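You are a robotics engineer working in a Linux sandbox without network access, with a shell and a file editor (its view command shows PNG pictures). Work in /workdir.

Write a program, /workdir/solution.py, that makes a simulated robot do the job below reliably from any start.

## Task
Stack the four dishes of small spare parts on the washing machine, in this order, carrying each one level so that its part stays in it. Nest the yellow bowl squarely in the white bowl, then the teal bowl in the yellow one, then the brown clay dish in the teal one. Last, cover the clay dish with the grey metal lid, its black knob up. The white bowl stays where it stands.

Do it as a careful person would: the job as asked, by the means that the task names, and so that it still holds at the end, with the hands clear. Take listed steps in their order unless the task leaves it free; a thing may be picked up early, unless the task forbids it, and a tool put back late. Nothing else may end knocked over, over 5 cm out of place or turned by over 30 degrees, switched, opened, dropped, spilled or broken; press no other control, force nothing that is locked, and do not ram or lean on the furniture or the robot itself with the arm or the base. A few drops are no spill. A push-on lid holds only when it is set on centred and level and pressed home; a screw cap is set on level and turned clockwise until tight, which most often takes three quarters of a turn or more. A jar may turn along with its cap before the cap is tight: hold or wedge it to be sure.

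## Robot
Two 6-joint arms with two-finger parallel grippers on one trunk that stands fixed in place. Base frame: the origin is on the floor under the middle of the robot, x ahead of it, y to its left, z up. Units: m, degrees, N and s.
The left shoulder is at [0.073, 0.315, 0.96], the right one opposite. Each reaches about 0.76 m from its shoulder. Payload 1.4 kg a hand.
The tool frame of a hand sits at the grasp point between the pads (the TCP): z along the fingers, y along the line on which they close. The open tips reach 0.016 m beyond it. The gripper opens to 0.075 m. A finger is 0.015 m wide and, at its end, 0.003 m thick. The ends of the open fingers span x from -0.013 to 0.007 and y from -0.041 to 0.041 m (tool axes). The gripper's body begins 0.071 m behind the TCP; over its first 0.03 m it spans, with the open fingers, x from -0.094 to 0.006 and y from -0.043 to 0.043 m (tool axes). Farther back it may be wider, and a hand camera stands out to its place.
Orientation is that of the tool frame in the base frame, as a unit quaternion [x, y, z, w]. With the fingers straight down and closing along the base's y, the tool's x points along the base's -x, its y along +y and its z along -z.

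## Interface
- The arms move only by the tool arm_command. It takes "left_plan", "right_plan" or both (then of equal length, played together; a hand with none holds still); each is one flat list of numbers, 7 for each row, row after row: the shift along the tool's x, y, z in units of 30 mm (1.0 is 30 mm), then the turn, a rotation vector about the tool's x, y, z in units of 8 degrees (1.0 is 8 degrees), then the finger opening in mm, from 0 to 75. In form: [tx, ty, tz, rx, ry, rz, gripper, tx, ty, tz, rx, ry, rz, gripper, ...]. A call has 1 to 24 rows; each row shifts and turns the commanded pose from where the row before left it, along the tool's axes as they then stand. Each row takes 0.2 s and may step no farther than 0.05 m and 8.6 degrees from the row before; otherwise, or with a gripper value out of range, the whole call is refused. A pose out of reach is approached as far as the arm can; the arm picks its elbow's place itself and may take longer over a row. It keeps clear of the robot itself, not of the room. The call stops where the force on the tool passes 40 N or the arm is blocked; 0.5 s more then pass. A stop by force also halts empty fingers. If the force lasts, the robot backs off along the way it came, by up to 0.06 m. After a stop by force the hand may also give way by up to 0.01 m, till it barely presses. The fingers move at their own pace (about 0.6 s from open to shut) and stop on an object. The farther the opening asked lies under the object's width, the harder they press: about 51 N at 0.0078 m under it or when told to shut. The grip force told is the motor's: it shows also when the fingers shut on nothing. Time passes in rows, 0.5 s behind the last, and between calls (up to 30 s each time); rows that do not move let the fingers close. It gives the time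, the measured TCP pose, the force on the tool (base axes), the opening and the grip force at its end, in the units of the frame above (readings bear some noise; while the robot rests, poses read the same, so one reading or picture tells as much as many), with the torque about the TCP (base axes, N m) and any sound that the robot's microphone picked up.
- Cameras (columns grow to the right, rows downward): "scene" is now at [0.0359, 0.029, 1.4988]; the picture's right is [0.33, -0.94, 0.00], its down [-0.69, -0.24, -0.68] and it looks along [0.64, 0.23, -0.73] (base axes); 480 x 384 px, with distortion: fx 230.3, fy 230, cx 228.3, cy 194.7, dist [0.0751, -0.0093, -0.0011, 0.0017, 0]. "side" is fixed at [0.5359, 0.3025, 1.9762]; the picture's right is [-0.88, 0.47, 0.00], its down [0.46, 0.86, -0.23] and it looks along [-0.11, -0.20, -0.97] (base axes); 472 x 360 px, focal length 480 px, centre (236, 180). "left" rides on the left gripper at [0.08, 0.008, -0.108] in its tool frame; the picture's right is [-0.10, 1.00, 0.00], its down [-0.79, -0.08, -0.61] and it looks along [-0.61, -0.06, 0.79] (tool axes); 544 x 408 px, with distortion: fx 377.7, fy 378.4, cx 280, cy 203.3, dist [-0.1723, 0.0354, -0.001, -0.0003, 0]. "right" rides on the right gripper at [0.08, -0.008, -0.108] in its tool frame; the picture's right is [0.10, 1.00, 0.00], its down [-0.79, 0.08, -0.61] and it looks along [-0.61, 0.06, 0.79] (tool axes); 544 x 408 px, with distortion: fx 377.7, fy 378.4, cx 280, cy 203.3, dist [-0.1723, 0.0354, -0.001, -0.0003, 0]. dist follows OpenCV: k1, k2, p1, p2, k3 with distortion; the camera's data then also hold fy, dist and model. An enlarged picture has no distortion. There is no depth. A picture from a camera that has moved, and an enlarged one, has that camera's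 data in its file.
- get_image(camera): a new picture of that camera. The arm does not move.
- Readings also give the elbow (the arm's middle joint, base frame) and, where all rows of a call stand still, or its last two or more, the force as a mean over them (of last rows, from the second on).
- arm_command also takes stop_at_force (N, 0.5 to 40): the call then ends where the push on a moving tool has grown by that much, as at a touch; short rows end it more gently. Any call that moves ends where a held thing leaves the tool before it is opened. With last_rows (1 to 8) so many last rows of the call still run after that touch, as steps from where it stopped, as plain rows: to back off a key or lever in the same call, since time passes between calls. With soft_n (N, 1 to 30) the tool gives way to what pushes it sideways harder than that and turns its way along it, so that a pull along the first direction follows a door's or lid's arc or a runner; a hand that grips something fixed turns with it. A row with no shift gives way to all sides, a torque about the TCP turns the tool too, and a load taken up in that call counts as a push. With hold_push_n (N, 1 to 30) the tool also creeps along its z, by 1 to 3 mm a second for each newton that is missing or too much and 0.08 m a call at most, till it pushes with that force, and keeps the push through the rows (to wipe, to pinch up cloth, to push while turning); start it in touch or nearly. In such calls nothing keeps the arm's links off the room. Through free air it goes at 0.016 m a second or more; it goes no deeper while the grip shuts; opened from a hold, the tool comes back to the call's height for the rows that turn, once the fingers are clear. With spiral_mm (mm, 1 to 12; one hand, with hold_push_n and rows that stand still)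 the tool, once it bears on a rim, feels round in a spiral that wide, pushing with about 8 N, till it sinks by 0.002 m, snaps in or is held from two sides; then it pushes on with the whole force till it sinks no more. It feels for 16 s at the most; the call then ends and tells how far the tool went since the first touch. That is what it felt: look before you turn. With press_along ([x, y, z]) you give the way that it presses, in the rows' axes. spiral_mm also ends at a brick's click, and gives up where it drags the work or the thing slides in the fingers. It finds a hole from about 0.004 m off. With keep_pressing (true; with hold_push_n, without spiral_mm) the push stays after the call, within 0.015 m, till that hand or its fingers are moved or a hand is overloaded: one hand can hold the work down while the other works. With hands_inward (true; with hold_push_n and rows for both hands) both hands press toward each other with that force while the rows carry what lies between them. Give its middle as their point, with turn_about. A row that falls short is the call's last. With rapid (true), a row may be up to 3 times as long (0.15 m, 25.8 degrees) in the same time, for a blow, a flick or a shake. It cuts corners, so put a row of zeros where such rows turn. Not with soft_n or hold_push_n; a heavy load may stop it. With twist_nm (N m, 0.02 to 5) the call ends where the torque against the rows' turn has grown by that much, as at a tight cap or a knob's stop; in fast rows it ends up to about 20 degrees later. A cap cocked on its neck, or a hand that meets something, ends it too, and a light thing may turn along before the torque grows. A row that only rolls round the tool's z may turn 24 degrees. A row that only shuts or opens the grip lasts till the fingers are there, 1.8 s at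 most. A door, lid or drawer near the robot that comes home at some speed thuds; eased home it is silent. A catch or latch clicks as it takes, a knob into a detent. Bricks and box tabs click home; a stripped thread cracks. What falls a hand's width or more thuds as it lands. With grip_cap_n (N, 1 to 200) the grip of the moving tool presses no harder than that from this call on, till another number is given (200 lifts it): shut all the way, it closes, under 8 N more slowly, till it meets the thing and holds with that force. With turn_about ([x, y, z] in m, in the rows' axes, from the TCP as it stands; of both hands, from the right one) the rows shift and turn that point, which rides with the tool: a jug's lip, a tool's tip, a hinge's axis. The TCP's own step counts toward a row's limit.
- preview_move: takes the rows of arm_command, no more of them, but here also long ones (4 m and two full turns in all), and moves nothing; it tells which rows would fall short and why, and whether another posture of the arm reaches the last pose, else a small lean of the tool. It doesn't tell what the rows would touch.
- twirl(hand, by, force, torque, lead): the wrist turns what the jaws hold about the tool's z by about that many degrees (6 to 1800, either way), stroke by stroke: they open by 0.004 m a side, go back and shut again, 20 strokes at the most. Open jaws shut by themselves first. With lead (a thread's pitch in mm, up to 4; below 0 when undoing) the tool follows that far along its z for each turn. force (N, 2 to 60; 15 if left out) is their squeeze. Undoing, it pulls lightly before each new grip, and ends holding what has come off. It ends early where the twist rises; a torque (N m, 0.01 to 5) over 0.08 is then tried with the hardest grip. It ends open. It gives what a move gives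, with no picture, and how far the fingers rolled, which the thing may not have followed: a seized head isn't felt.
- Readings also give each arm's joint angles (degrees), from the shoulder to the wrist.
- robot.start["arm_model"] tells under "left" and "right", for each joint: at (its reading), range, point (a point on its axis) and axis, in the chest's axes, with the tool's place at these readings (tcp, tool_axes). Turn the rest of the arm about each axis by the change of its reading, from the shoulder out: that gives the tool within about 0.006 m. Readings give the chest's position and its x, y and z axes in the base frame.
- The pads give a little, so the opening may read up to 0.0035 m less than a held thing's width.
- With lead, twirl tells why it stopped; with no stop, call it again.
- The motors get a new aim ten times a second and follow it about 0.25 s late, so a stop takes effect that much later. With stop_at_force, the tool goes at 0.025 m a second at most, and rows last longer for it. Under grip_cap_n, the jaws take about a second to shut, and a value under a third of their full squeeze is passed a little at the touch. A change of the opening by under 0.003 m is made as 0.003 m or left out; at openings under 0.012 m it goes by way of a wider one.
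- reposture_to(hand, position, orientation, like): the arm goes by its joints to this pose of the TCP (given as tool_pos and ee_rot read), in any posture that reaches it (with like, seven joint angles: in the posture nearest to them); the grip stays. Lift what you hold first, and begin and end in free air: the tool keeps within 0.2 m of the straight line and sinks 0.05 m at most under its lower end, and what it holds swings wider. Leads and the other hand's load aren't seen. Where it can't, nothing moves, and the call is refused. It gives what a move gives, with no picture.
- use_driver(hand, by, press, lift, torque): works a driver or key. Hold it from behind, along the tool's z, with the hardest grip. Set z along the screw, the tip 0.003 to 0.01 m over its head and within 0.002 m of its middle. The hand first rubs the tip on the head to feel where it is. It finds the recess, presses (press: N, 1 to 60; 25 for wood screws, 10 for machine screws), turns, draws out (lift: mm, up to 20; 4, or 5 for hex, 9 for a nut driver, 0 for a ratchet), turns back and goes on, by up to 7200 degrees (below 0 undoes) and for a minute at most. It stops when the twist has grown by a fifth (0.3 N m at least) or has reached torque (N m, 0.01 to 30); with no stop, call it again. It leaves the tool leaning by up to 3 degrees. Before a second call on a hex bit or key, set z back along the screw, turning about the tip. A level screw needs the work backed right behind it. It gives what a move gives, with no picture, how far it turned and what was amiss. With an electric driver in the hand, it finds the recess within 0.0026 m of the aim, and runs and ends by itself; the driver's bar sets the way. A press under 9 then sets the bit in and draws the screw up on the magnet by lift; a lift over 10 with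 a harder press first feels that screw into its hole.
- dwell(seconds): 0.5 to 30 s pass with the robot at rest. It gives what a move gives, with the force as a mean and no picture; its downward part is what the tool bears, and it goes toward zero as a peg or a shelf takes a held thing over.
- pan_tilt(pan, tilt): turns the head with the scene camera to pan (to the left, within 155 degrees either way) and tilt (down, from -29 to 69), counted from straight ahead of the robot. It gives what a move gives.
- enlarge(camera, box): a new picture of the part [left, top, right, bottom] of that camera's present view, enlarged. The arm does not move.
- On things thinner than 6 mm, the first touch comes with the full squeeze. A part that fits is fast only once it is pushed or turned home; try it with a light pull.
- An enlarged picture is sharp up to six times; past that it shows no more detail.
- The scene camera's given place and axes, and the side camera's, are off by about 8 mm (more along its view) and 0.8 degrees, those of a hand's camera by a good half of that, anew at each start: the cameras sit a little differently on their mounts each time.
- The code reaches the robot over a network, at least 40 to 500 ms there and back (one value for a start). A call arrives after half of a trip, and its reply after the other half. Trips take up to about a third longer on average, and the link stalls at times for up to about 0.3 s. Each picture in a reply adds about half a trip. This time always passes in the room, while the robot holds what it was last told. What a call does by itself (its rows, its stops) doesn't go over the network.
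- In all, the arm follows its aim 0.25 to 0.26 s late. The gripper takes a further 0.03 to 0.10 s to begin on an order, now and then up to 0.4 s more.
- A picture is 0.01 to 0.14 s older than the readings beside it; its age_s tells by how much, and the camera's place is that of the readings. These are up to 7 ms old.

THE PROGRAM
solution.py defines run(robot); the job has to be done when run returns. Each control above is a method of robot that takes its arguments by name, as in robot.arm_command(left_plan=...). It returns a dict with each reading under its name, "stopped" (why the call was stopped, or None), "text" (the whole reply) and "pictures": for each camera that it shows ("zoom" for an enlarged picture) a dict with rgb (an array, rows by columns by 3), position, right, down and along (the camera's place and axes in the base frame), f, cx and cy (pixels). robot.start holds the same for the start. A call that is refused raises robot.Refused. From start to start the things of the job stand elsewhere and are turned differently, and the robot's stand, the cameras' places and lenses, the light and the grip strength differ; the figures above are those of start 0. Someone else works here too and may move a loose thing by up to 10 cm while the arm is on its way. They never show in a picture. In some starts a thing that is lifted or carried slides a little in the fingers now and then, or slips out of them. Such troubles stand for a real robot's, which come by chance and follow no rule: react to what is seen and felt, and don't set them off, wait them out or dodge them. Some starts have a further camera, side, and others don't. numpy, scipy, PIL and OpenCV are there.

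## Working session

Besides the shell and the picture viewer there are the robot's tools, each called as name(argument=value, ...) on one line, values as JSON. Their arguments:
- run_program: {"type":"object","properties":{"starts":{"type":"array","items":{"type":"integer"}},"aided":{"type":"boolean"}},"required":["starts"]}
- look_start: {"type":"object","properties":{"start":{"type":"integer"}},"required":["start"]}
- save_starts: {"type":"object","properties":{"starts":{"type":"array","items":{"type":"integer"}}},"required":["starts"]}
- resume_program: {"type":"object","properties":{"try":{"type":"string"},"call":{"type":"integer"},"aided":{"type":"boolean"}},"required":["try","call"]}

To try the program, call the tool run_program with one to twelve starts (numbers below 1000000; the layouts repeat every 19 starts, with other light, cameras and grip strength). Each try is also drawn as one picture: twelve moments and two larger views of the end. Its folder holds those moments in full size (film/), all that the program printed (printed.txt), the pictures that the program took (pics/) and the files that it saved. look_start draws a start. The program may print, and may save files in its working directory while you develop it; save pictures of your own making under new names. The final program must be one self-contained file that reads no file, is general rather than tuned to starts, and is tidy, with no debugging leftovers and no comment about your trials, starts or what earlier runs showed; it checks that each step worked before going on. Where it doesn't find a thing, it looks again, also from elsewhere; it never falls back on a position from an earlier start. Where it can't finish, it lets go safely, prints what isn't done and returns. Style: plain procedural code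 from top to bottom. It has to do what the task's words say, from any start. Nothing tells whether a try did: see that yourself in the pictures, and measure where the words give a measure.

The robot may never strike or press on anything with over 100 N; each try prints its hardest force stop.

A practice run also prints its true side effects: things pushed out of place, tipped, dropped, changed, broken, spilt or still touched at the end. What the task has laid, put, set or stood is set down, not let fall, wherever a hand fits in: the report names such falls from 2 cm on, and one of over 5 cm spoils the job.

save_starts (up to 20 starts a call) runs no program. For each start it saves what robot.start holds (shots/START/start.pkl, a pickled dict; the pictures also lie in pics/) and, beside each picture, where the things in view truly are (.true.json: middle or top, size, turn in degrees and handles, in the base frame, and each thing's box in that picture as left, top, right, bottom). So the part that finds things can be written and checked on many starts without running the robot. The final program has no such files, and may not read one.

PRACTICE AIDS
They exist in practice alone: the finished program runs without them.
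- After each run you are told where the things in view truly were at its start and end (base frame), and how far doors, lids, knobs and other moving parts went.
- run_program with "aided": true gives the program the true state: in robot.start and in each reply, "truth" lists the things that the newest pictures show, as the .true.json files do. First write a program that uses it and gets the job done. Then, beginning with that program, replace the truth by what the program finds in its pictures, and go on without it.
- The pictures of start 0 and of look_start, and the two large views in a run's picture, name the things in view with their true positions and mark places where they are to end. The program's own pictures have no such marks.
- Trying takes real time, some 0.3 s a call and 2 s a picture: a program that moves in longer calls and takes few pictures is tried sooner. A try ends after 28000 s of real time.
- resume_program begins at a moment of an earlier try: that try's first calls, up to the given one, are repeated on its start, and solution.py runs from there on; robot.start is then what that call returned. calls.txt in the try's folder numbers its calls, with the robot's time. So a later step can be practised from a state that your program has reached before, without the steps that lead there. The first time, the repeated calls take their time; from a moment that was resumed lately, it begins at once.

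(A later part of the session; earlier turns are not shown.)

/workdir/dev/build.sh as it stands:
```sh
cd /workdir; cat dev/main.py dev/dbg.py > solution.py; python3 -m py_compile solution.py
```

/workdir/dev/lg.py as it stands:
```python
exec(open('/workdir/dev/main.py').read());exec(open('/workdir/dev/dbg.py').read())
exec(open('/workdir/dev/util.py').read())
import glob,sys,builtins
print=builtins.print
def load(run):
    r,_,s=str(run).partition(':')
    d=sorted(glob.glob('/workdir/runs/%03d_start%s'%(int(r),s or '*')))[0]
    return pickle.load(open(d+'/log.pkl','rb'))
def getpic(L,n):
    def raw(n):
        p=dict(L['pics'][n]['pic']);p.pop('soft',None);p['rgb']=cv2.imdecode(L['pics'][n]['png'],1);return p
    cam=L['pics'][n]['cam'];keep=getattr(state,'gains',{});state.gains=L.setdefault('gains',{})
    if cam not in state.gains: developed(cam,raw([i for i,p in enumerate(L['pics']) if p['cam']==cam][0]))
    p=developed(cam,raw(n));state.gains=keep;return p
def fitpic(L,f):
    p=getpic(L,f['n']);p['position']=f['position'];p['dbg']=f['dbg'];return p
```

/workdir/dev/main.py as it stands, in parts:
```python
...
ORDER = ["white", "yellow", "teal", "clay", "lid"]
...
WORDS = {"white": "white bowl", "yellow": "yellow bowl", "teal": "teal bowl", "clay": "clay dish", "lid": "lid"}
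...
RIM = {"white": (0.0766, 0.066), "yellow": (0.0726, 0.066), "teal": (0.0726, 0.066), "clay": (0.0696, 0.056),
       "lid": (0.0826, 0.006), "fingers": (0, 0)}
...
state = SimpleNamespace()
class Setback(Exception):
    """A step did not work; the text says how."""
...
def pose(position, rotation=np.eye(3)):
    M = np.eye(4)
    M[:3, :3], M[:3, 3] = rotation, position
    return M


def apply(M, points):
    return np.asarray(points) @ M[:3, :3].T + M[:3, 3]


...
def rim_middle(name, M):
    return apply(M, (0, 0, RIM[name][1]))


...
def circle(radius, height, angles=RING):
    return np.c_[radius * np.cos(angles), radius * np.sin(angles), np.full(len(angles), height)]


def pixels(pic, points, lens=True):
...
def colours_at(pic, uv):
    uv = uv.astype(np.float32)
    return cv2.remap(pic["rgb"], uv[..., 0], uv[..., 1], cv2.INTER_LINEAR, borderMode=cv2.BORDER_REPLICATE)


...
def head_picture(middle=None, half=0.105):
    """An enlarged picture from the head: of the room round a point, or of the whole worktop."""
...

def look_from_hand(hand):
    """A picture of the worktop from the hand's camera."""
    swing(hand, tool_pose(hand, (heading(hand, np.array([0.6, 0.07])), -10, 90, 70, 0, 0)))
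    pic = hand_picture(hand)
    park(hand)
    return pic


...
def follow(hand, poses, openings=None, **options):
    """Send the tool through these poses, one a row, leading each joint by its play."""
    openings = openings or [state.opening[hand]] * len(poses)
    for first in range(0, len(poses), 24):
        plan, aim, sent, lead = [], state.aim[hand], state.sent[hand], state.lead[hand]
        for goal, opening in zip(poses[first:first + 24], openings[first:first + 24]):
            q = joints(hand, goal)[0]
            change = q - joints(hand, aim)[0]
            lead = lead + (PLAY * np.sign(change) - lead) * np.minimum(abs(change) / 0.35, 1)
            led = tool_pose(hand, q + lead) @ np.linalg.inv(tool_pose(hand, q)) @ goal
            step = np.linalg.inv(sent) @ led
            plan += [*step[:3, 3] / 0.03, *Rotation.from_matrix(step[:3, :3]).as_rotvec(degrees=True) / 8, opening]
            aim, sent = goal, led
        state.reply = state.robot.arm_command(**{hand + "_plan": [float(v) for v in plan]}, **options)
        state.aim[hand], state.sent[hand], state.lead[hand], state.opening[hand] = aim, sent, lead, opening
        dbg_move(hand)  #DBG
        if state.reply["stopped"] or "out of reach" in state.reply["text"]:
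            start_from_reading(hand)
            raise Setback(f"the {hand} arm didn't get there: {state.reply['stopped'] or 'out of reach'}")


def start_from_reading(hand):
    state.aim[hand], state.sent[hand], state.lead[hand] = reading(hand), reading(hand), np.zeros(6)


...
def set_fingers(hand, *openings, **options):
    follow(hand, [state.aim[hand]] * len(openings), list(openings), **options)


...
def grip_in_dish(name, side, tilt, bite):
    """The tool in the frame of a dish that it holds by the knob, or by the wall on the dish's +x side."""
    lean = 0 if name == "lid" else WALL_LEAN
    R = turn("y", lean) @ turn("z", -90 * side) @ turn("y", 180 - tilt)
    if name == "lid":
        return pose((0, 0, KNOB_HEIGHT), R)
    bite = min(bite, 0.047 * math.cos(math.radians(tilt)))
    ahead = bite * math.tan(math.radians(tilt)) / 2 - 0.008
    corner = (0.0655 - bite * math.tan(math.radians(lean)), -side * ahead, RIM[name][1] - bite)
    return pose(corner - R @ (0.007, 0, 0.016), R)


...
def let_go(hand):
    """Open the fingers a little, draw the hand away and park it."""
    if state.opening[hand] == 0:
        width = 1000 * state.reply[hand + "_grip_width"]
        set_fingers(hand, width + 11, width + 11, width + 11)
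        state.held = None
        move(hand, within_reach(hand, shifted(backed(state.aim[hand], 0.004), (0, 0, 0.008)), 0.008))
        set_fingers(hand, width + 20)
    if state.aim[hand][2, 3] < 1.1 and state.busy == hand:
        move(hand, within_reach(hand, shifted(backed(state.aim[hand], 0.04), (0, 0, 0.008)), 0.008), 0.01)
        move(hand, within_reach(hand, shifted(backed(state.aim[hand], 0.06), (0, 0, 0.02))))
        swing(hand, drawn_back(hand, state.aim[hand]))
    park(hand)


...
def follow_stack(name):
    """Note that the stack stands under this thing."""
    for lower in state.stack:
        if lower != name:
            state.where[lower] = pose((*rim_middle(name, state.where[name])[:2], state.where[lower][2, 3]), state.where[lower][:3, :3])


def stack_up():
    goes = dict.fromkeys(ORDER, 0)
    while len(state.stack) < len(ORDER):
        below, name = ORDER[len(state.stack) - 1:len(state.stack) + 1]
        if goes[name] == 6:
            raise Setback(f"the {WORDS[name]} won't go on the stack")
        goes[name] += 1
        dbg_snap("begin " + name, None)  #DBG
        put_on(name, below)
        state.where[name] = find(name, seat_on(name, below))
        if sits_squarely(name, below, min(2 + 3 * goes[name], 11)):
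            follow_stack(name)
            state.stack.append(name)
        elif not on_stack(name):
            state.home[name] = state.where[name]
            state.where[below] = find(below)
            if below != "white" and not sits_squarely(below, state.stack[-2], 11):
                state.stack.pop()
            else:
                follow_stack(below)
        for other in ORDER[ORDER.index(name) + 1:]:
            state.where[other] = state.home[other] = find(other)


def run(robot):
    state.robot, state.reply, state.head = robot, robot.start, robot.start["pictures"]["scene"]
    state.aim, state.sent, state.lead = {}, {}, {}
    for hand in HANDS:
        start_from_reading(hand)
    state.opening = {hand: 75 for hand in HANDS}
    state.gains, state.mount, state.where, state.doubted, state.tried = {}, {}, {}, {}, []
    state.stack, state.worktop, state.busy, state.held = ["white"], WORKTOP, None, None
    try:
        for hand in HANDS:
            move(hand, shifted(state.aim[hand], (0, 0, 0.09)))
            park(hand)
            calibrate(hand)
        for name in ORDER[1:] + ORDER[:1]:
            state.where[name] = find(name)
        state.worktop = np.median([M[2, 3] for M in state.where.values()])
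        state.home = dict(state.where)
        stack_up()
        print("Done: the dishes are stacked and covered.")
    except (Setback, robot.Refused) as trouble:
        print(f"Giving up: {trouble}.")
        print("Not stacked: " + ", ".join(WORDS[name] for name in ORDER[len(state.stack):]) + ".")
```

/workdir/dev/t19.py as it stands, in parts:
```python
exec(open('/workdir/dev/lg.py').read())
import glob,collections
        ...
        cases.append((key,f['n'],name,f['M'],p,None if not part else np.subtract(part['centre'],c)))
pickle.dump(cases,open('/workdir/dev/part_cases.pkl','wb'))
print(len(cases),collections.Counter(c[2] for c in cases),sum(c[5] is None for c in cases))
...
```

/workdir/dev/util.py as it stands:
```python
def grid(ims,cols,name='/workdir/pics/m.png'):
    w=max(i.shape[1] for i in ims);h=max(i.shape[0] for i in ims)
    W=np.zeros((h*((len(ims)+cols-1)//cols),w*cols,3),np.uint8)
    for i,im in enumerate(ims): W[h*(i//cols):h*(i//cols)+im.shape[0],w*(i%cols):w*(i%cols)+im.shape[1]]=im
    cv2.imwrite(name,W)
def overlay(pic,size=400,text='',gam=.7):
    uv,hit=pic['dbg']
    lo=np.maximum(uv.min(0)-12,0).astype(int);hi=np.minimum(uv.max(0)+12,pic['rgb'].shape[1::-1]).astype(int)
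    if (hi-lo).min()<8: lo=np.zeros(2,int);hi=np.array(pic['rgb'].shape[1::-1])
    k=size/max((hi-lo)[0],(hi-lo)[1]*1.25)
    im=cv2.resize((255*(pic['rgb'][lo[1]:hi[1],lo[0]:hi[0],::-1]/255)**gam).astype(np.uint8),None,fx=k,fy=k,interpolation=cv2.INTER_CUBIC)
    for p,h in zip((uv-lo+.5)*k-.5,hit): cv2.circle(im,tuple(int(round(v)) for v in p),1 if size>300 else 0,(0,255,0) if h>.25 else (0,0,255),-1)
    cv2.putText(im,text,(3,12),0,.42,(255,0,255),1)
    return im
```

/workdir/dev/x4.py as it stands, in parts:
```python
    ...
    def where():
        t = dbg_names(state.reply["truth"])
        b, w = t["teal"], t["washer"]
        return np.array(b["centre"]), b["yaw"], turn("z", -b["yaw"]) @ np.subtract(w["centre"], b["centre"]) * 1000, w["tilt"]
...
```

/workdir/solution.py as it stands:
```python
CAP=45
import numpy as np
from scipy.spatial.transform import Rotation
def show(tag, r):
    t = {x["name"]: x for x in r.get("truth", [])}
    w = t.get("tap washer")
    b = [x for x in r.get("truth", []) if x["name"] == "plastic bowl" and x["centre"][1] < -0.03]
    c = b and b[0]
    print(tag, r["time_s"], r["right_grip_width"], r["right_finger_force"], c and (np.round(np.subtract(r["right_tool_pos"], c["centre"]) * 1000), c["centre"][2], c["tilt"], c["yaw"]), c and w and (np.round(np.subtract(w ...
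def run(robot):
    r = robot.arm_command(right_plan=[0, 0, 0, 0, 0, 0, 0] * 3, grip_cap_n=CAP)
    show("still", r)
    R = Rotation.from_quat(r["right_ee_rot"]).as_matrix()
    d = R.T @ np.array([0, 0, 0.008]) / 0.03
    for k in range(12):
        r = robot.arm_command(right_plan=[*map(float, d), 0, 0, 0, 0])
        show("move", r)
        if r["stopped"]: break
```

View /workdir/pics/m.png

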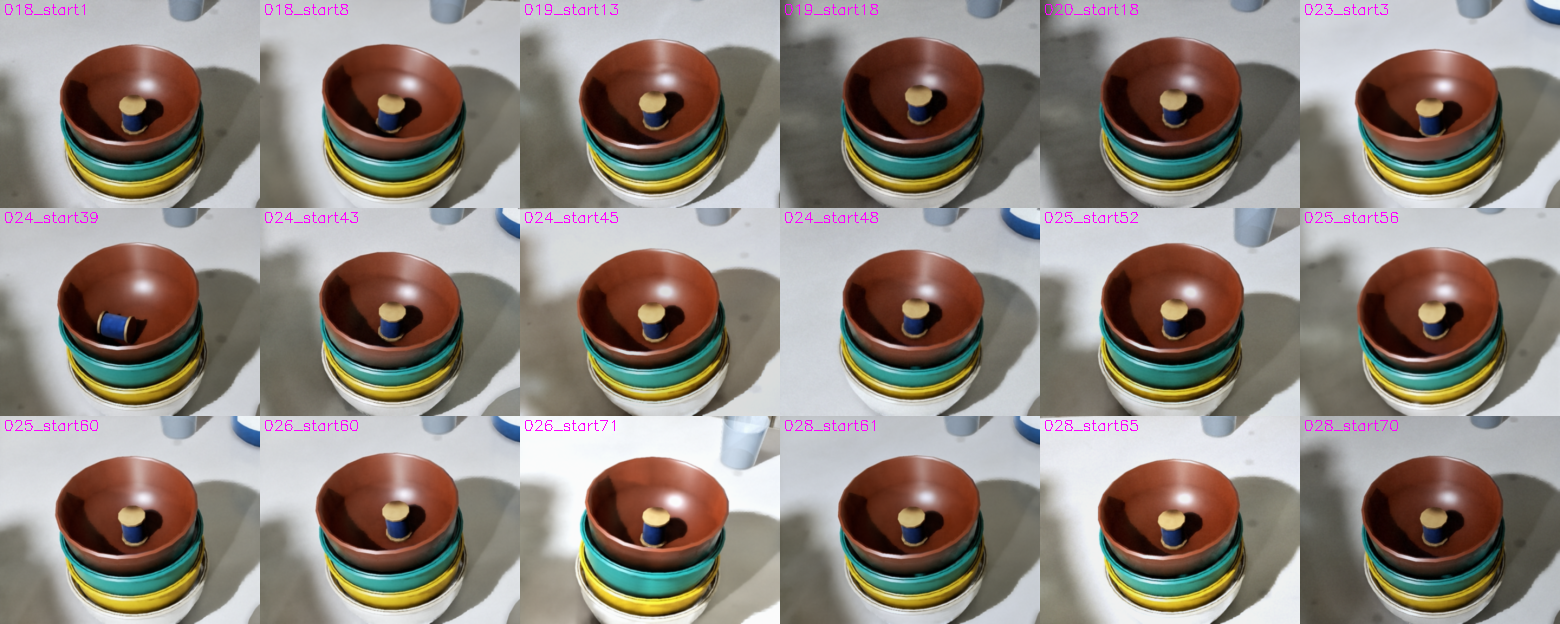

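```bash
cd /workdir && cat > dev/t20.py <<'E'
exec(open('/workdir/dev/lg.py').read())
import collections
cases=pickle.load(open('/workdir/dev/part_cases.pkl','rb'))
def share(pic,name,M):
    radius, height = RIM[name]
    uv = pixels(pic, apply(M, np.stack([circle(r, height) for r in np.arange(0.002, radius - 0.005, 0.002)])))
    rgb = colours_at(pic, uv)
    r,g,b = np.moveaxis(rgb / (rgb.max(-1, keepdims=True) + 12), -1, 0)
    shows = {"yellow": r - g > 0.5, "teal": (g - r < 0.15) & (rgb.max(-1)<60), "clay": b - r > 0.2}[name]
    return shows.mean()
R=collections.defaultdict(list)
for key,n,name,M,p,_ in cases:
    p['rgb']=p['rgb'].astype(np.float32)
    R[name].append((round(share(p,name,M),4),key,n,p))
ims=[]
for k,v in R.items():
    v.sort(key=lambda a:a[0]);print(k,[a[0] for a in v[:10]],np.median([a[0] for a in v]),v[-1][0])
    for a in v[:5]+v[-1:]:
        im=cv2.resize(a[3]['rgb'][...,::-1],(260,208),interpolation=cv2.INTER_AREA).copy();cv2.putText(im,'%s %.3f'%(a[1],a[0]),(3,14),0,.5,(255,0,255),1);ims.append(im)
grid(ims,6)
E
timeout 550 python3 dev/t20.py 2>&1 | tail
```

```text
yellow [np.float64(0.0063), np.float64(0.0073), np.float64(0.0078), np.float64(0.0078), np.float64(0.0078), np.float64(0.0078), np.float64(0.0081), np.float64(0.0081), np.float64(0.0081), np.float64(0.0114)] 0.01755 0.0232
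teal [np.float64(0.0066), np.float64(0.0073), np.float64(0.0081), np.float64(0.0093), np.float64(0.0093), np.float64(0.0098), np.float64(0.0098), np.float64(0.0101), np.float64(0.0104), np.float64(0.0109)] 0.0136 0.0263
clay [np.float64(0.0), np.float64(0.0109), np.float64(0.0109), np.float64(0.0146), np.float64(0.0148), np.float64(0.0156), np.float64(0.0156), np.float64(0.0161), np.float64(0.0161), np.float64(0.0169)] 0.0201 0.0383
```

View /workdir/pics/m.png

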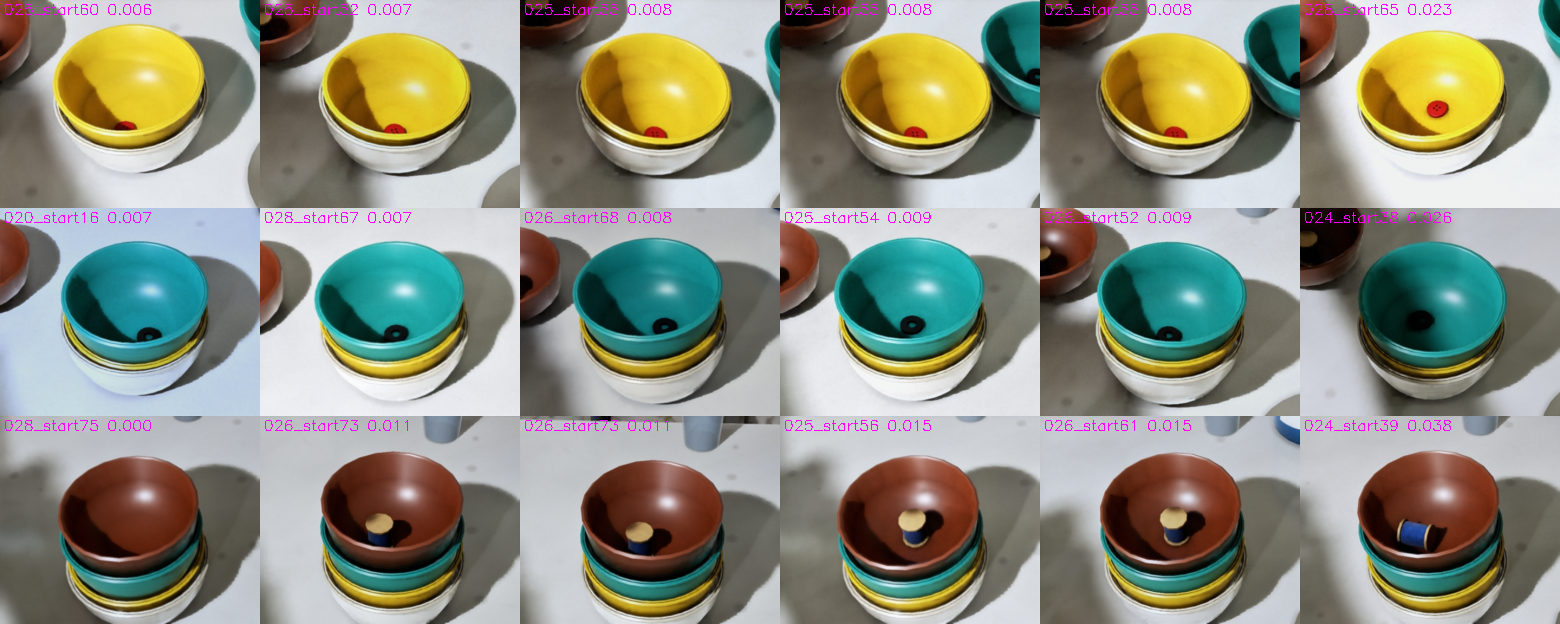

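```bash
cd /workdir && python3 - <<'E'
s=open('dev/main.py').read()
def rep(a,b):
    global s
    assert s.count(a)==1,a
    s=s.replace(a,b)
rep('''            start_from_reading(hand)
            raise Setback(f"the {hand} arm didn't get there''','''            start_from_reading(hand)
            if "left the tool" in state.reply["text"]:
                state.held = None
                raise Setback("it slipped out of the fingers")
            raise Setback(f"the {hand} arm didn't get there''')
rep("/ 2 - 0.008\n    corner = (0.0655 -","/ 2 - 0.01\n    corner = (0.0665 -")
rep('''    """Open the fingers a little, draw the hand away and park it."""
    if state.opening[hand] == 0:
        width = 1000 * state.reply[hand + "_grip_width"]
        set_fingers(hand, width + 11, width + 11, width + 11)
        state.held = None
''','''    """Open the fingers a little, draw the hand away and park it."""
    state.held = None
    if state.opening[hand] == 0:
        width = 1000 * state.reply[hand + "_grip_width"]
        set_fingers(hand, width + 11, width + 11, width + 11)
''')
rep('''def look_from_hand(hand):''','''def part_shows(name):
    """Whether the head sees the red button, the black washer or the blue reel in its dish."""
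    M, (radius, height) = state.where[name], RIM[name]
    pic = head_picture(apply(M, (0, 0, 0.035)))
    opening = np.stack([circle(r, height) for r in np.arange(0.002, radius - 0.005, 0.002)])
    rgb = colours_at(pic, pixels(pic, apply(M, opening)))
    r, g, b = np.moveaxis(rgb / (rgb.max(-1, keepdims=True) + 12), -1, 0)
    return {"yellow": r - g > 0.5, "teal": (g - r < 0.15) & (rgb.max(-1) < 60), "clay": b - r > 0.2}[name].mean() > 0.003


def look_from_hand(hand):''')
rep('''            state.stack.append(name)
''','''            state.stack.append(name)
            if name != "lid" and not part_shows(name):
                state.emptied.add(name)
''')
rep('''    state.gains, state.mount, state.where, state.doubted, state.tried = {}, {}, {}, {}, []
''','''    state.gains, state.mount, state.where, state.doubted, state.tried, state.emptied = {}, {}, {}, {}, [], set()
''')
rep('''        print("Done: the dishes are stacked and covered.")
    except (Setback, robot.Refused) as trouble:
        print(f"Giving up: {trouble}.")
        print("Not stacked: " + ", ".join(WORDS[name] for name in ORDER[len(state.stack):]) + ".")
''','''    except (Setback, robot.Refused) as trouble:
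        print(f"Giving up: {trouble}.")
    undone = [f"the {WORDS[name]} is not on the stack" for name in ORDER[len(state.stack):]]
    undone += [f"the part of the {WORDS[name]} doesn't show in it" for name in ORDER if name in state.emptied]
    print(f"Not done: {'; '.join(undone)}." if undone else "Done: the dishes are stacked and covered.")
''')
open('dev/main.py','w').write(s)
E
cp dev/main.py dev/main_v28.py
cat > dev/final.sh <<'E'
cd /workdir; grep -v '#DBG$' dev/main.py > solution.py; python3 -m py_compile solution.py; grep -n "dbg\|DBG\|truth" solution.py; wc -l solution.py
E
sh dev/final.sh; python3 -m pyflakes solution.py 2>&1 | head; awk '{ if (length($0)>130) print FILENAME": "FNR": "length($0) }' solution.py; sh dev/build.sh
```

```text
928 solution.py
python3.13: No module named pyflakes
solution.py: 878: 135
```

```bash
cd /workdir && python3 - <<'E'
s=open('dev/main.py').read()
a='''            state.where[lower] = pose((*rim_middle(name, state.where[name])[:2], state.where[lower][2, 3]), state.where[lower][:3, :3])
'''
b='''            M = state.where[lower]
            state.where[lower] = pose((*rim_middle(name, state.where[name])[:2], M[2, 3]), M[:3, :3])
'''
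assert a in s
s=s.replace(a,b);open('dev/main.py','w').write(s)
import re,ast
t='\n'.join(l for l in s.split('\n') if not l.endswith('#DBG'))
tree=ast.parse(t)
names=[n.name for n in tree.body if isinstance(n,(ast.FunctionDef,ast.ClassDef))]+[x.id for n in tree.body if isinstance(n,ast.Assign) for tt in n.targets for x in ast.walk(tt) if isinstance(x,ast.Name)]
print([n for n in names if len(re.findall(r'\b%s\b'%n,t))<2])
E
cp dev/main.py dev/main_v28.py; sh dev/build.sh
```

```text
['run']
```

run_program(starts=[76,77,78,79,80,81], aided=true)

```text
start 76: the program ran to its end; ended at 311 s after 247 calls; force stops 0; side effects: none; picture: runs/033_start76/film.png
truly, at the start (base frame, m): plastic bowl middle [0.45, 0.314, 0.883], turned 90.0 degrees; breakfast bowl top [0.51, 0.114, 0.855], turned 90.0 degrees; plastic bowl middle [0.63, -0.076, 0.883], turned 90.0 degrees; mill bowl top [0.45, 0.314, 0.855], turned 90.0 degrees; clay bowl middle [0.63, 0.294, 0.878], turned 90.0 degrees; fruit bowl top [0.63, -0.076, 0.855], turned 90.0 degrees; pot lid middle [0.45, -0.096, 0.873], turned 90.0 degrees; tumble dryer power button middle [0.334, 0.62, 0.76], slid to -0.0 (shut 0.0, open 0.002); tumble dryer start button middle [0.334, 0.515, 0.76], slid to -0.0 (shut 0.0, open 0.002); clothes peg middle [0.416, 0.624, 0.855], turned 53.0 degrees; arm of a yellow peg middle [0.426, 0.619, 0.855], turned to -0.0 degrees (shut 0.0, open 22.0); clothes peg middle [0.433, 0.52, 0.855], turned 121.0 degrees; arm of a red peg middle [0.441, 0.527, 0.855], turned to -0.0 degrees (shut 0.0, open 22.0); clothes peg middle [0.456, 0.58, 0.855], turned 113.0 degrees; clothes peg middle [0.431, 0.685, 0.855], turned -164.0 degrees; arm of a pink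 peg middle [0.426, 0.695, 0.855], turned to -0.0 degrees (shut 0.0, open 22.0)
truly, at the end (base frame, m): plastic bowl middle [0.512, 0.114, 0.904], turned 67.0 degrees; breakfast bowl top [0.511, 0.114, 0.855], turned 90.0 degrees; plastic bowl middle [0.511, 0.114, 0.938], turned 117.0 degrees; mill bowl top [0.513, 0.114, 0.876], turned 67.0 degrees; clay bowl middle [0.507, 0.114, 0.973], turned 76.0 degrees; fruit bowl top [0.513, 0.114, 0.91], turned 117.0 degrees; pot lid middle [0.508, 0.116, 1.024], turned 115.0 degrees; clothes peg middle [0.433, 0.52, 0.855], turned 121.0 degrees; arm of a red peg middle [0.441, 0.527, 0.855], turned to -0.0 degrees (shut 0.0, open 22.0); clothes peg middle [0.456, 0.58, 0.855], turned 113.0 degrees; arm of a blue peg middle [0.465, 0.586, 0.855], turned to -0.0 degrees (shut 0.0, open 22.0); arm of a yellow peg middle [0.426, 0.619, 0.855], turned to -0.0 degrees (shut 0.0, open 22.0); clothes peg middle [0.416, 0.624, 0.855], turned 53.0 degrees; arm of a green peg middle [0.521, 0.571, 0.855], turned to -0.0 degrees (shut 0.0, open 22.0); clothes peg middle [0.529, 0.532, 0.855], turned 4.0 degrees; arm of a yellow peg middle [0.532, 0.521, 0.855], turned to -0.0 degrees (shut 0.0, open 22.0)
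truly, parts that move: tumble dryer power button slides from 0 (shut) to 2 (open) mm: -0 at the start, -0 to -0 on the way, -0 at the end; tumble dryer start button slides from 0 (shut) to 2 (open) mm: -0 at the start, -0 to -0 on the way, -0 at the end; arm of a yellow peg turns from 0 (shut) to 22 (open) degrees: -0 at the start, -0 to -0 on the way, -0 at the end; arm of a red peg turns from 0 (shut) to 22 (open) degrees: -0 at the start, -0 to -0 on the way, -0 at the end; arm of a pink peg turns from 0 (shut) to 22 (open) degrees: -0 at the start, -0 to -0 on the way, -0 at the end; washing machine start button slides from 0 (shut) to 2 (open) mm: -0 at the start, -0 to -0 on the way, -0 at the end; arm of a blue peg turns from 0 (shut) to 22 (open) degrees: -0 at the start, -0 to -0 on the way, -0 at the end; arm of a green peg turns from 0 (shut) to 22 (open) degrees: -0 at the start, -0 to -0 on the way, -0 at the end
Done: the dishes are stacked and covered.

start 77: the program ran to its end; ended at 355 s after 250 calls; force stops 0; side effects: none; picture: runs/033_start77/film.png
truly, at the start (base frame, m): plastic bowl middle [0.471, 0.25, 0.883], turned 90.0 degrees; breakfast bowl top [0.531, 0.05, 0.855], turned 90.0 degrees; plastic bowl middle [0.651, -0.14, 0.883], turned 90.0 degrees; mill bowl top [0.471, 0.25, 0.855], turned 90.0 degrees; clay bowl middle [0.651, 0.23, 0.878], turned 90.0 degrees; fruit bowl top [0.651, -0.14, 0.855], turned 90.0 degrees; pot lid middle [0.471, -0.16, 0.873], turned 90.0 degrees; washing machine start button middle [0.404, -0.225, 0.76], slid to -0.0 (shut 0.0, open 0.002); coat button middle [0.471, 0.25, 0.857], turned 90.0 degrees; tumble dryer start button middle [0.384, 0.415, 0.76], slid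 to -0.0 (shut 0.0, open 0.002); washing machine power button middle [0.404, -0.12, 0.76], slid to -0.0 (shut 0.0, open 0.002); washing machine soap drawer middle [0.487, 0.216, 0.77], slid to 0.0 (shut 0.0, open 0.2); tumble dryer power button middle [0.384, 0.52, 0.76], slid to -0.0 (shut 0.0, open 0.002); clothes peg middle [0.506, 0.48, 0.855], turned 113.0 degrees; arm of a yellow peg middle [0.476, 0.519, 0.855], turned to -0.0 degrees (shut 0.0, open 22.0); clothes peg middle [0.466, 0.524, 0.855], turned 53.0 degrees
truly, at the end (base frame, m): plastic bowl middle [0.532, 0.05, 0.906], turned 71.0 degrees; breakfast bowl top [0.531, 0.05, 0.855], turned 90.0 degrees; plastic bowl middle [0.531, 0.051, 0.94], turned 121.0 degrees; mill bowl top [0.532, 0.05, 0.878], turned 71.0 degrees; clay bowl middle [0.532, 0.049, 0.977], turned 67.0 degrees; fruit bowl top [0.531, 0.05, 0.912], turned 121.0 degrees; pot lid middle [0.533, 0.051, 1.028], turned 110.0 degrees; clothes peg middle [0.466, 0.524, 0.855], turned 53.0 degrees; arm of a yellow peg middle [0.476, 0.519, 0.855], turned to -0.0 degrees (shut 0.0, open 22.0); clothes peg middle [0.481, 0.585, 0.855], turned -164.0 degrees; arm of a pink peg middle [0.476, 0.595, 0.855], turned to -0.0 degrees (shut 0.0, open 22.0); clothes peg middle [0.506, 0.48, 0.855], turned 113.0 degrees; arm of a pink peg middle [0.465, 0.632, 0.855], turned to -0.0 degrees (shut 0.0, open 22.0); arm of a blue peg middle [0.515, 0.486, 0.855], turned to -0.0 degrees (shut 0.0, open 22.0); clothes peg middle [0.483, 0.42, 0.855], turned 121.0 degrees; clothes peg middle [0.465, 0.643, 0.855], turned -10.0 degrees
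truly, parts that move: washing machine start button slides from 0 (shut) to 2 (open) mm: -0 at the start, -0 to -0 on the way, -0 at the end; tumble dryer start button slides from 0 (shut) to 2 (open) mm: -0 at the start, -0 to -0 on the way, -0 at the end; washing machine power button slides from 0 (shut) to 2 (open) mm: -0 at the start, -0 to -0 on the way, -0 at the end; washing machine soap drawer slides from 0 (shut) to 200 (open) mm: 0 at the start, 0 to 0 on the way, 0 at the end; tumble dryer power button slides from 0 (shut) to 2 (open) mm: -0 at the start, -0 to -0 on the way, -0 at the end; arm of a yellow peg turns from 0 (shut) to 22 (open) degrees: -0 at the start, -0 to -0 on the way, -0 at the end; arm of a pink peg turns from 0 (shut) to 22 (open) degrees: -0 at the start, -0 to -0 on the way, -0 at the end; arm of a pink peg turns from 0 (shut) to 22 (open) degrees: -0 at the start, -0 to -0 on the way, -0 at the end
Done: the dishes are stacked and covered.

start 78: the program ran to its end; ended at 349 s after 246 calls; force stops 0; side effects: none; picture: runs/033_start78/film.png
truly, at the start (base frame, m): plastic bowl middle [0.527, 0.3, 0.883], turned 90.0 degrees; breakfast bowl top [0.587, 0.1, 0.855], turned 90.0 degrees; plastic bowl middle [0.707, -0.09, 0.883], turned 90.0 degrees; mill bowl top [0.527, 0.3, 0.855], turned 90.0 degrees; clay bowl middle [0.707, 0.28, 0.878], turned 90.0 degrees; fruit bowl top [0.707, -0.09, 0.855], turned 90.0 degrees; pot lid middle [0.502, -0.136, 0.873], turned -148.0 degrees; tumble dryer power button middle [0.384, 0.57, 0.76], slid to -0.0 (shut 0.0, open 0.002); washing machine start button middle [0.404, -0.175, 0.76], slid to -0.0 (shut 0.0, open 0.002); clothes peg middle [0.466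, 0.574, 0.855], turned 53.0 degrees; arm of a yellow peg middle [0.476, 0.569, 0.855], turned to -0.0 degrees (shut 0.0, open 22.0); tumble dryer start button middle [0.384, 0.465, 0.76], slid to -0.0 (shut 0.0, open 0.002); tumble dryer program dial middle [0.376, 0.725, 0.776], turned to -0.0 degrees (shut 0.0, open 315.0); clothes peg middle [0.481, 0.635, 0.855], turned -164.0 degrees; arm of a pink peg middle [0.476, 0.645, 0.855], turned to -0.0 degrees (shut 0.0, open 22.0); arm of a pink peg middle [0.465, 0.682, 0.855], turned to -0.0 degrees (shut 0.0, open 22.0)
truly, at the end (base frame, m): plastic bowl middle [0.587, 0.1, 0.906], turned 72.0 degrees; breakfast bowl top [0.587, 0.1, 0.855], turned 90.0 degrees; plastic bowl middle [0.586, 0.101, 0.94], turned 86.0 degrees; mill bowl top [0.588, 0.1, 0.878], turned 72.0 degrees; clay bowl middle [0.587, 0.1, 0.977], turned 64.0 degrees; fruit bowl top [0.586, 0.101, 0.912], turned 86.0 degrees; pot lid middle [0.588, 0.1, 1.028], turned -125.0 degrees; clothes peg middle [0.466, 0.574, 0.855], turned 53.0 degrees; arm of a yellow peg middle [0.476, 0.569, 0.855], turned to -0.0 degrees (shut 0.0, open 22.0); clothes peg middle [0.483, 0.47, 0.855], turned 121.0 degrees; arm of a red peg middle [0.491, 0.477, 0.855], turned to -0.0 degrees (shut 0.0, open 22.0); clothes peg middle [0.506, 0.53, 0.855], turned 113.0 degrees; arm of a blue peg middle [0.515, 0.536, 0.855], turned to -0.0 degrees (shut 0.0, open 22.0); clothes peg middle [0.481, 0.635, 0.855], turned -164.0 degrees; arm of a pink peg middle [0.476, 0.645, 0.855], turned to -0.0 degrees (shut 0.0, open 22.0); arm of a pink peg middle [0.465, 0.682, 0.855], turned to -0.0 degrees (shut 0.0, open 22.0)
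truly, parts that move: tumble dryer power button slides from 0 (shut) to 2 (open) mm: -0 at the start, -0 to -0 on the way, -0 at the end; washing machine start button slides from 0 (shut) to 2 (open) mm: -0 at the start, -0 to -0 on the way, -0 at the end; arm of a yellow peg turns from 0 (shut) to 22 (open) degrees: -0 at the start, -0 to -0 on the way, -0 at the end; tumble dryer start button slides from 0 (shut) to 2 (open) mm: -0 at the start, -0 to -0 on the way, -0 at the end; tumble dryer program dial turns from 0 (shut) to 315 (open) degrees: -0 at the start, -0 to -0 on the way, -0 at the end; arm of a pink peg turns from 0 (shut) to 22 (open) degrees: -0 at the start, -0 to -0 on the way, -0 at the end; arm of a pink peg turns from 0 (shut) to 22 (open) degrees: -0 at the start, -0 to -0 on the way, -0 at the end; arm of a red peg turns from 0 (shut) to 22 (open) degrees: -0 at the start, -0 to -0 on the way, -0 at the end
Done: the dishes are stacked and covered.

start 79: the program ran to its end; ended at 312 s after 236 calls; force stops 0; side effects: none; picture: runs/033_start79/film.png
truly, at the start (base frame, m): plastic bowl middle [0.5, 0.257, 0.883], turned 90.0 degrees; breakfast bowl top [0.56, 0.057, 0.855], turned 90.0 degrees; plastic bowl middle [0.68, -0.133, 0.883], turned 90.0 degrees; mill bowl top [0.5, 0.257, 0.855], turned 90.0 degrees; clay bowl middle [0.68, 0.237, 0.878], turned 90.0 degrees; fruit bowl top [0.68, -0.133, 0.855], turned 90.0 degrees; pot lid middle [0.49, -0.138, 0.873], turned -12.0 degrees; washing machine start button middle [0.404, -0.175, 0.76], slid to -0.0 (shut 0.0, open 0.002); coat button middle [0.5, 0.257, 0.857], turned 90.0 degrees; washing machine soap drawer middle [0.487, 0.266, 0.77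], slid to 0.0 (shut 0.0, open 0.2); tumble dryer start button middle [0.384, 0.465, 0.76], slid to -0.0 (shut 0.0, open 0.002); clothes peg middle [0.483, 0.47, 0.855], turned 121.0 degrees; washing machine program dial middle [0.396, 0.085, 0.776], turned to -0.0 degrees (shut 0.0, open 315.0); arm of a red peg middle [0.491, 0.477, 0.855], turned to -0.0 degrees (shut 0.0, open 22.0); washing machine power button middle [0.404, -0.07, 0.76], slid to -0.0 (shut 0.0, open 0.002); clothes peg middle [0.506, 0.53, 0.855], turned 113.0 degrees
truly, at the end (base frame, m): plastic bowl middle [0.562, 0.056, 0.907], turned 72.0 degrees; breakfast bowl top [0.561, 0.057, 0.855], turned 89.0 degrees; plastic bowl middle [0.56, 0.058, 0.941], turned 93.0 degrees; mill bowl top [0.563, 0.055, 0.878], turned 72.0 degrees; clay bowl middle [0.559, 0.058, 0.978], turned 69.0 degrees; fruit bowl top [0.56, 0.058, 0.912], turned 93.0 degrees; pot lid middle [0.558, 0.059, 1.029], turned 10.0 degrees; clothes peg middle [0.466, 0.574, 0.855], turned 53.0 degrees; arm of a yellow peg middle [0.476, 0.569, 0.855], turned to -0.0 degrees (shut 0.0, open 22.0); clothes peg middle [0.483, 0.47, 0.855], turned 121.0 degrees; arm of a red peg middle [0.491, 0.477, 0.855], turned to -0.0 degrees (shut 0.0, open 22.0); clothes peg middle [0.506, 0.53, 0.855], turned 113.0 degrees; arm of a blue peg middle [0.515, 0.536, 0.855], turned to -0.0 degrees (shut 0.0, open 22.0); clothes peg middle [0.481, 0.635, 0.855], turned -164.0 degrees; arm of a pink peg middle [0.476, 0.645, 0.855], turned to -0.0 degrees (shut 0.0, open 22.0); arm of a pink peg middle [0.465, 0.682, 0.855], turned to -0.0 degrees (shut 0.0, open 22.0)
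truly, parts that move: washing machine start button slides from 0 (shut) to 2 (open) mm: -0 at the start, -0 to -0 on the way, -0 at the end; washing machine soap drawer slides from 0 (shut) to 200 (open) mm: 0 at the start, 0 to 0 on the way, 0 at the end; tumble dryer start button slides from 0 (shut) to 2 (open) mm: -0 at the start, -0 to -0 on the way, -0 at the end; washing machine program dial turns from 0 (shut) to 315 (open) degrees: -0 at the start, -0 to -0 on the way, -0 at the end; arm of a red peg turns from 0 (shut) to 22 (open) degrees: -0 at the start, -0 to -0 on the way, -0 at the end; washing machine power button slides from 0 (shut) to 2 (open) mm: -0 at the start, -0 to -0 on the way, -0 at the end; arm of a yellow peg turns from 0 (shut) to 22 (open) degrees: -0 at the start, -0 to -0 on the way, -0 at the end; arm of a blue peg turns from 0 (shut) to 22 (open) degrees: -0 at the start, -0 to -0 on the way, -0 at the end
Done: the dishes are stacked and covered.

start 80: the program ran to its end; ended at 438 s after 309 calls; force stops 0; side effects: none; picture: runs/033_start80/film.png
truly, at the start (base frame, m): plastic bowl middle [0.5, 0.258, 0.883], turned 90.0 degrees; breakfast bowl top [0.56, 0.058, 0.855], turned 90.0 degrees; plastic bowl middle [0.68, -0.132, 0.883], turned 90.0 degrees; mill bowl top [0.5, 0.258, 0.855], turned 90.0 degrees; clay bowl middle [0.68, 0.238, 0.878], turned 90.0 degrees; fruit bowl top [0.68, -0.132, 0.855], turned 90.0 degrees; pot lid middle [0.49, -0.148, 0.873], turned -172.0 degrees; washing machine start button middle [0.404, -0.175, 0.76], slid to -0.0 (shut 0.0, open 0.002); coat button middle [0.5, 0.258, 0.857], turned 90.0 degrees; washing machine soap drawer middle [0.487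, 0.266, 0.77], slid to 0.0 (shut 0.0, open 0.2); tumble dryer start button middle [0.384, 0.465, 0.76], slid to -0.0 (shut 0.0, open 0.002); clothes peg middle [0.483, 0.47, 0.855], turned 121.0 degrees; washing machine program dial middle [0.396, 0.085, 0.776], turned to -0.0 degrees (shut 0.0, open 315.0); arm of a red peg middle [0.491, 0.477, 0.855], turned to -0.0 degrees (shut 0.0, open 22.0); washing machine power button middle [0.404, -0.07, 0.76], slid to -0.0 (shut 0.0, open 0.002); clothes peg middle [0.506, 0.53, 0.855], turned 113.0 degrees
truly, at the end (base frame, m): plastic bowl middle [0.561, 0.058, 0.906], turned 74.0 degrees; breakfast bowl top [0.56, 0.058, 0.855], turned 90.0 degrees; plastic bowl middle [0.561, 0.06, 0.933], turned 110.0 degrees; mill bowl top [0.561, 0.058, 0.878], turned 74.0 degrees; clay bowl middle [0.557, 0.054, 0.966], turned 57.0 degrees; fruit bowl top [0.562, 0.061, 0.905], turned 110.0 degrees; pot lid middle [0.561, 0.056, 1.017], turned -160.0 degrees; clothes peg middle [0.466, 0.574, 0.855], turned 53.0 degrees; arm of a yellow peg middle [0.476, 0.569, 0.855], turned to -0.0 degrees (shut 0.0, open 22.0); clothes peg middle [0.483, 0.47, 0.855], turned 121.0 degrees; arm of a red peg middle [0.491, 0.477, 0.855], turned to -0.0 degrees (shut 0.0, open 22.0); clothes peg middle [0.506, 0.53, 0.855], turned 113.0 degrees; arm of a blue peg middle [0.515, 0.536, 0.855], turned to -0.0 degrees (shut 0.0, open 22.0); clothes peg middle [0.481, 0.635, 0.855], turned -164.0 degrees; arm of a pink peg middle [0.476, 0.645, 0.855], turned to -0.0 degrees (shut 0.0, open 22.0); arm of a pink peg middle [0.465, 0.682, 0.855], turned to -0.0 degrees (shut 0.0, open 22.0)
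truly, parts that move: washing machine start button slides from 0 (shut) to 2 (open) mm: -0 at the start, -0 to -0 on the way, -0 at the end; washing machine soap drawer slides from 0 (shut) to 200 (open) mm: 0 at the start, 0 to 0 on the way, 0 at the end; tumble dryer start button slides from 0 (shut) to 2 (open) mm: -0 at the start, -0 to -0 on the way, -0 at the end; washing machine program dial turns from 0 (shut) to 315 (open) degrees: -0 at the start, -0 to -0 on the way, -0 at the end; arm of a red peg turns from 0 (shut) to 22 (open) degrees: -0 at the start, -0 to -0 on the way, -0 at the end; washing machine power button slides from 0 (shut) to 2 (open) mm: -0 at the start, -0 to -0 on the way, -0 at the end; arm of a yellow peg turns from 0 (shut) to 22 (open) degrees: -0 at the start, -0 to -0 on the way, -0 at the end; arm of a blue peg turns from 0 (shut) to 22 (open) degrees: -0 at the start, -0 to -0 on the way, -0 at the end
Done: the dishes are stacked and covered.

start 81: the program ran to its end; ended at 338 s after 258 calls; force stops 0; side effects: none; picture: runs/033_start81/film.png
truly, at the start (base frame, m): plastic bowl middle [0.45, 0.254, 0.883], turned 90.0 degrees; breakfast bowl top [0.51, 0.054, 0.855], turned 90.0 degrees; plastic bowl middle [0.63, -0.136, 0.883], turned 90.0 degrees; mill bowl top [0.45, 0.254, 0.855], turned 90.0 degrees; clay bowl middle [0.63, 0.234, 0.878], turned 90.0 degrees; fruit bowl top [0.63, -0.136, 0.855], turned 90.0 degrees; pot lid middle [0.439, -0.121, 0.873], turned -91.0 degrees; coat button middle [0.45, 0.254, 0.857], turned 90.0 degrees; washing machine soap drawer middle [0.437, 0.266, 0.77], slid to 0.0 (shut 0.0, open 0.2); washing machine start button middle [0.354,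 -0.175, 0.76], slid to -0.0 (shut 0.0, open 0.002); tumble dryer start button middle [0.334, 0.465, 0.76], slid to -0.0 (shut 0.0, open 0.002); clothes peg middle [0.433, 0.47, 0.855], turned 121.0 degrees; arm of a red peg middle [0.441, 0.477, 0.855], turned to -0.0 degrees (shut 0.0, open 22.0); washing machine program dial middle [0.346, 0.085, 0.776], turned to -0.0 degrees (shut 0.0, open 315.0); clothes peg middle [0.456, 0.53, 0.855], turned 113.0 degrees; tap washer middle [0.63, -0.136, 0.857], turned 90.0 degrees
truly, at the end (base frame, m): plastic bowl middle [0.512, 0.055, 0.906], turned 71.0 degrees; breakfast bowl top [0.512, 0.055, 0.855], turned 90.0 degrees; plastic bowl middle [0.512, 0.055, 0.933], turned 107.0 degrees; mill bowl top [0.512, 0.054, 0.878], turned 71.0 degrees; clay bowl middle [0.511, 0.054, 0.97], turned 67.0 degrees; fruit bowl top [0.512, 0.055, 0.904], turned 107.0 degrees; pot lid middle [0.509, 0.055, 1.02], turned -72.0 degrees; clothes peg middle [0.416, 0.574, 0.855], turned 53.0 degrees; arm of a yellow peg middle [0.426, 0.569, 0.855], turned to -0.0 degrees (shut 0.0, open 22.0); clothes peg middle [0.433, 0.47, 0.855], turned 121.0 degrees; clothes peg middle [0.456, 0.53, 0.855], turned 113.0 degrees; arm of a red peg middle [0.441, 0.477, 0.855], turned to -0.0 degrees (shut 0.0, open 22.0); arm of a blue peg middle [0.465, 0.536, 0.855], turned to -0.0 degrees (shut 0.0, open 22.0); clothes peg middle [0.431, 0.635, 0.855], turned -164.0 degrees; arm of a pink peg middle [0.426, 0.645, 0.855], turned to -0.0 degrees (shut 0.0, open 22.0); clothes peg middle [0.5, 0.595, 0.855], turned 41.0 degrees
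truly, parts that move: washing machine soap drawer slides from 0 (shut) to 200 (open) mm: 0 at the start, 0 to 0 on the way, 0 at the end; washing machine start button slides from 0 (shut) to 2 (open) mm: -0 at the start, -0 to -0 on the way, -0 at the end; tumble dryer start button slides from 0 (shut) to 2 (open) mm: -0 at the start, -0 to -0 on the way, -0 at the end; arm of a red peg turns from 0 (shut) to 22 (open) degrees: -0 at the start, -0 to -0 on the way, -0 at the end; washing machine program dial turns from 0 (shut) to 315 (open) degrees: -0 at the start, -0 to -0 on the way, -0 at the end; arm of a yellow peg turns from 0 (shut) to 22 (open) degrees: -0 at the start, -0 to -0 on the way, -0 at the end; arm of a blue peg turns from 0 (shut) to 22 (open) degrees: -0 at the start, -0 to -0 on the way, -0 at the end; arm of a pink peg turns from 0 (shut) to 22 (open) degrees: -0 at the start, -0 to -0 on the way, -0 at the end
Done: the dishes are stacked and covered.
```

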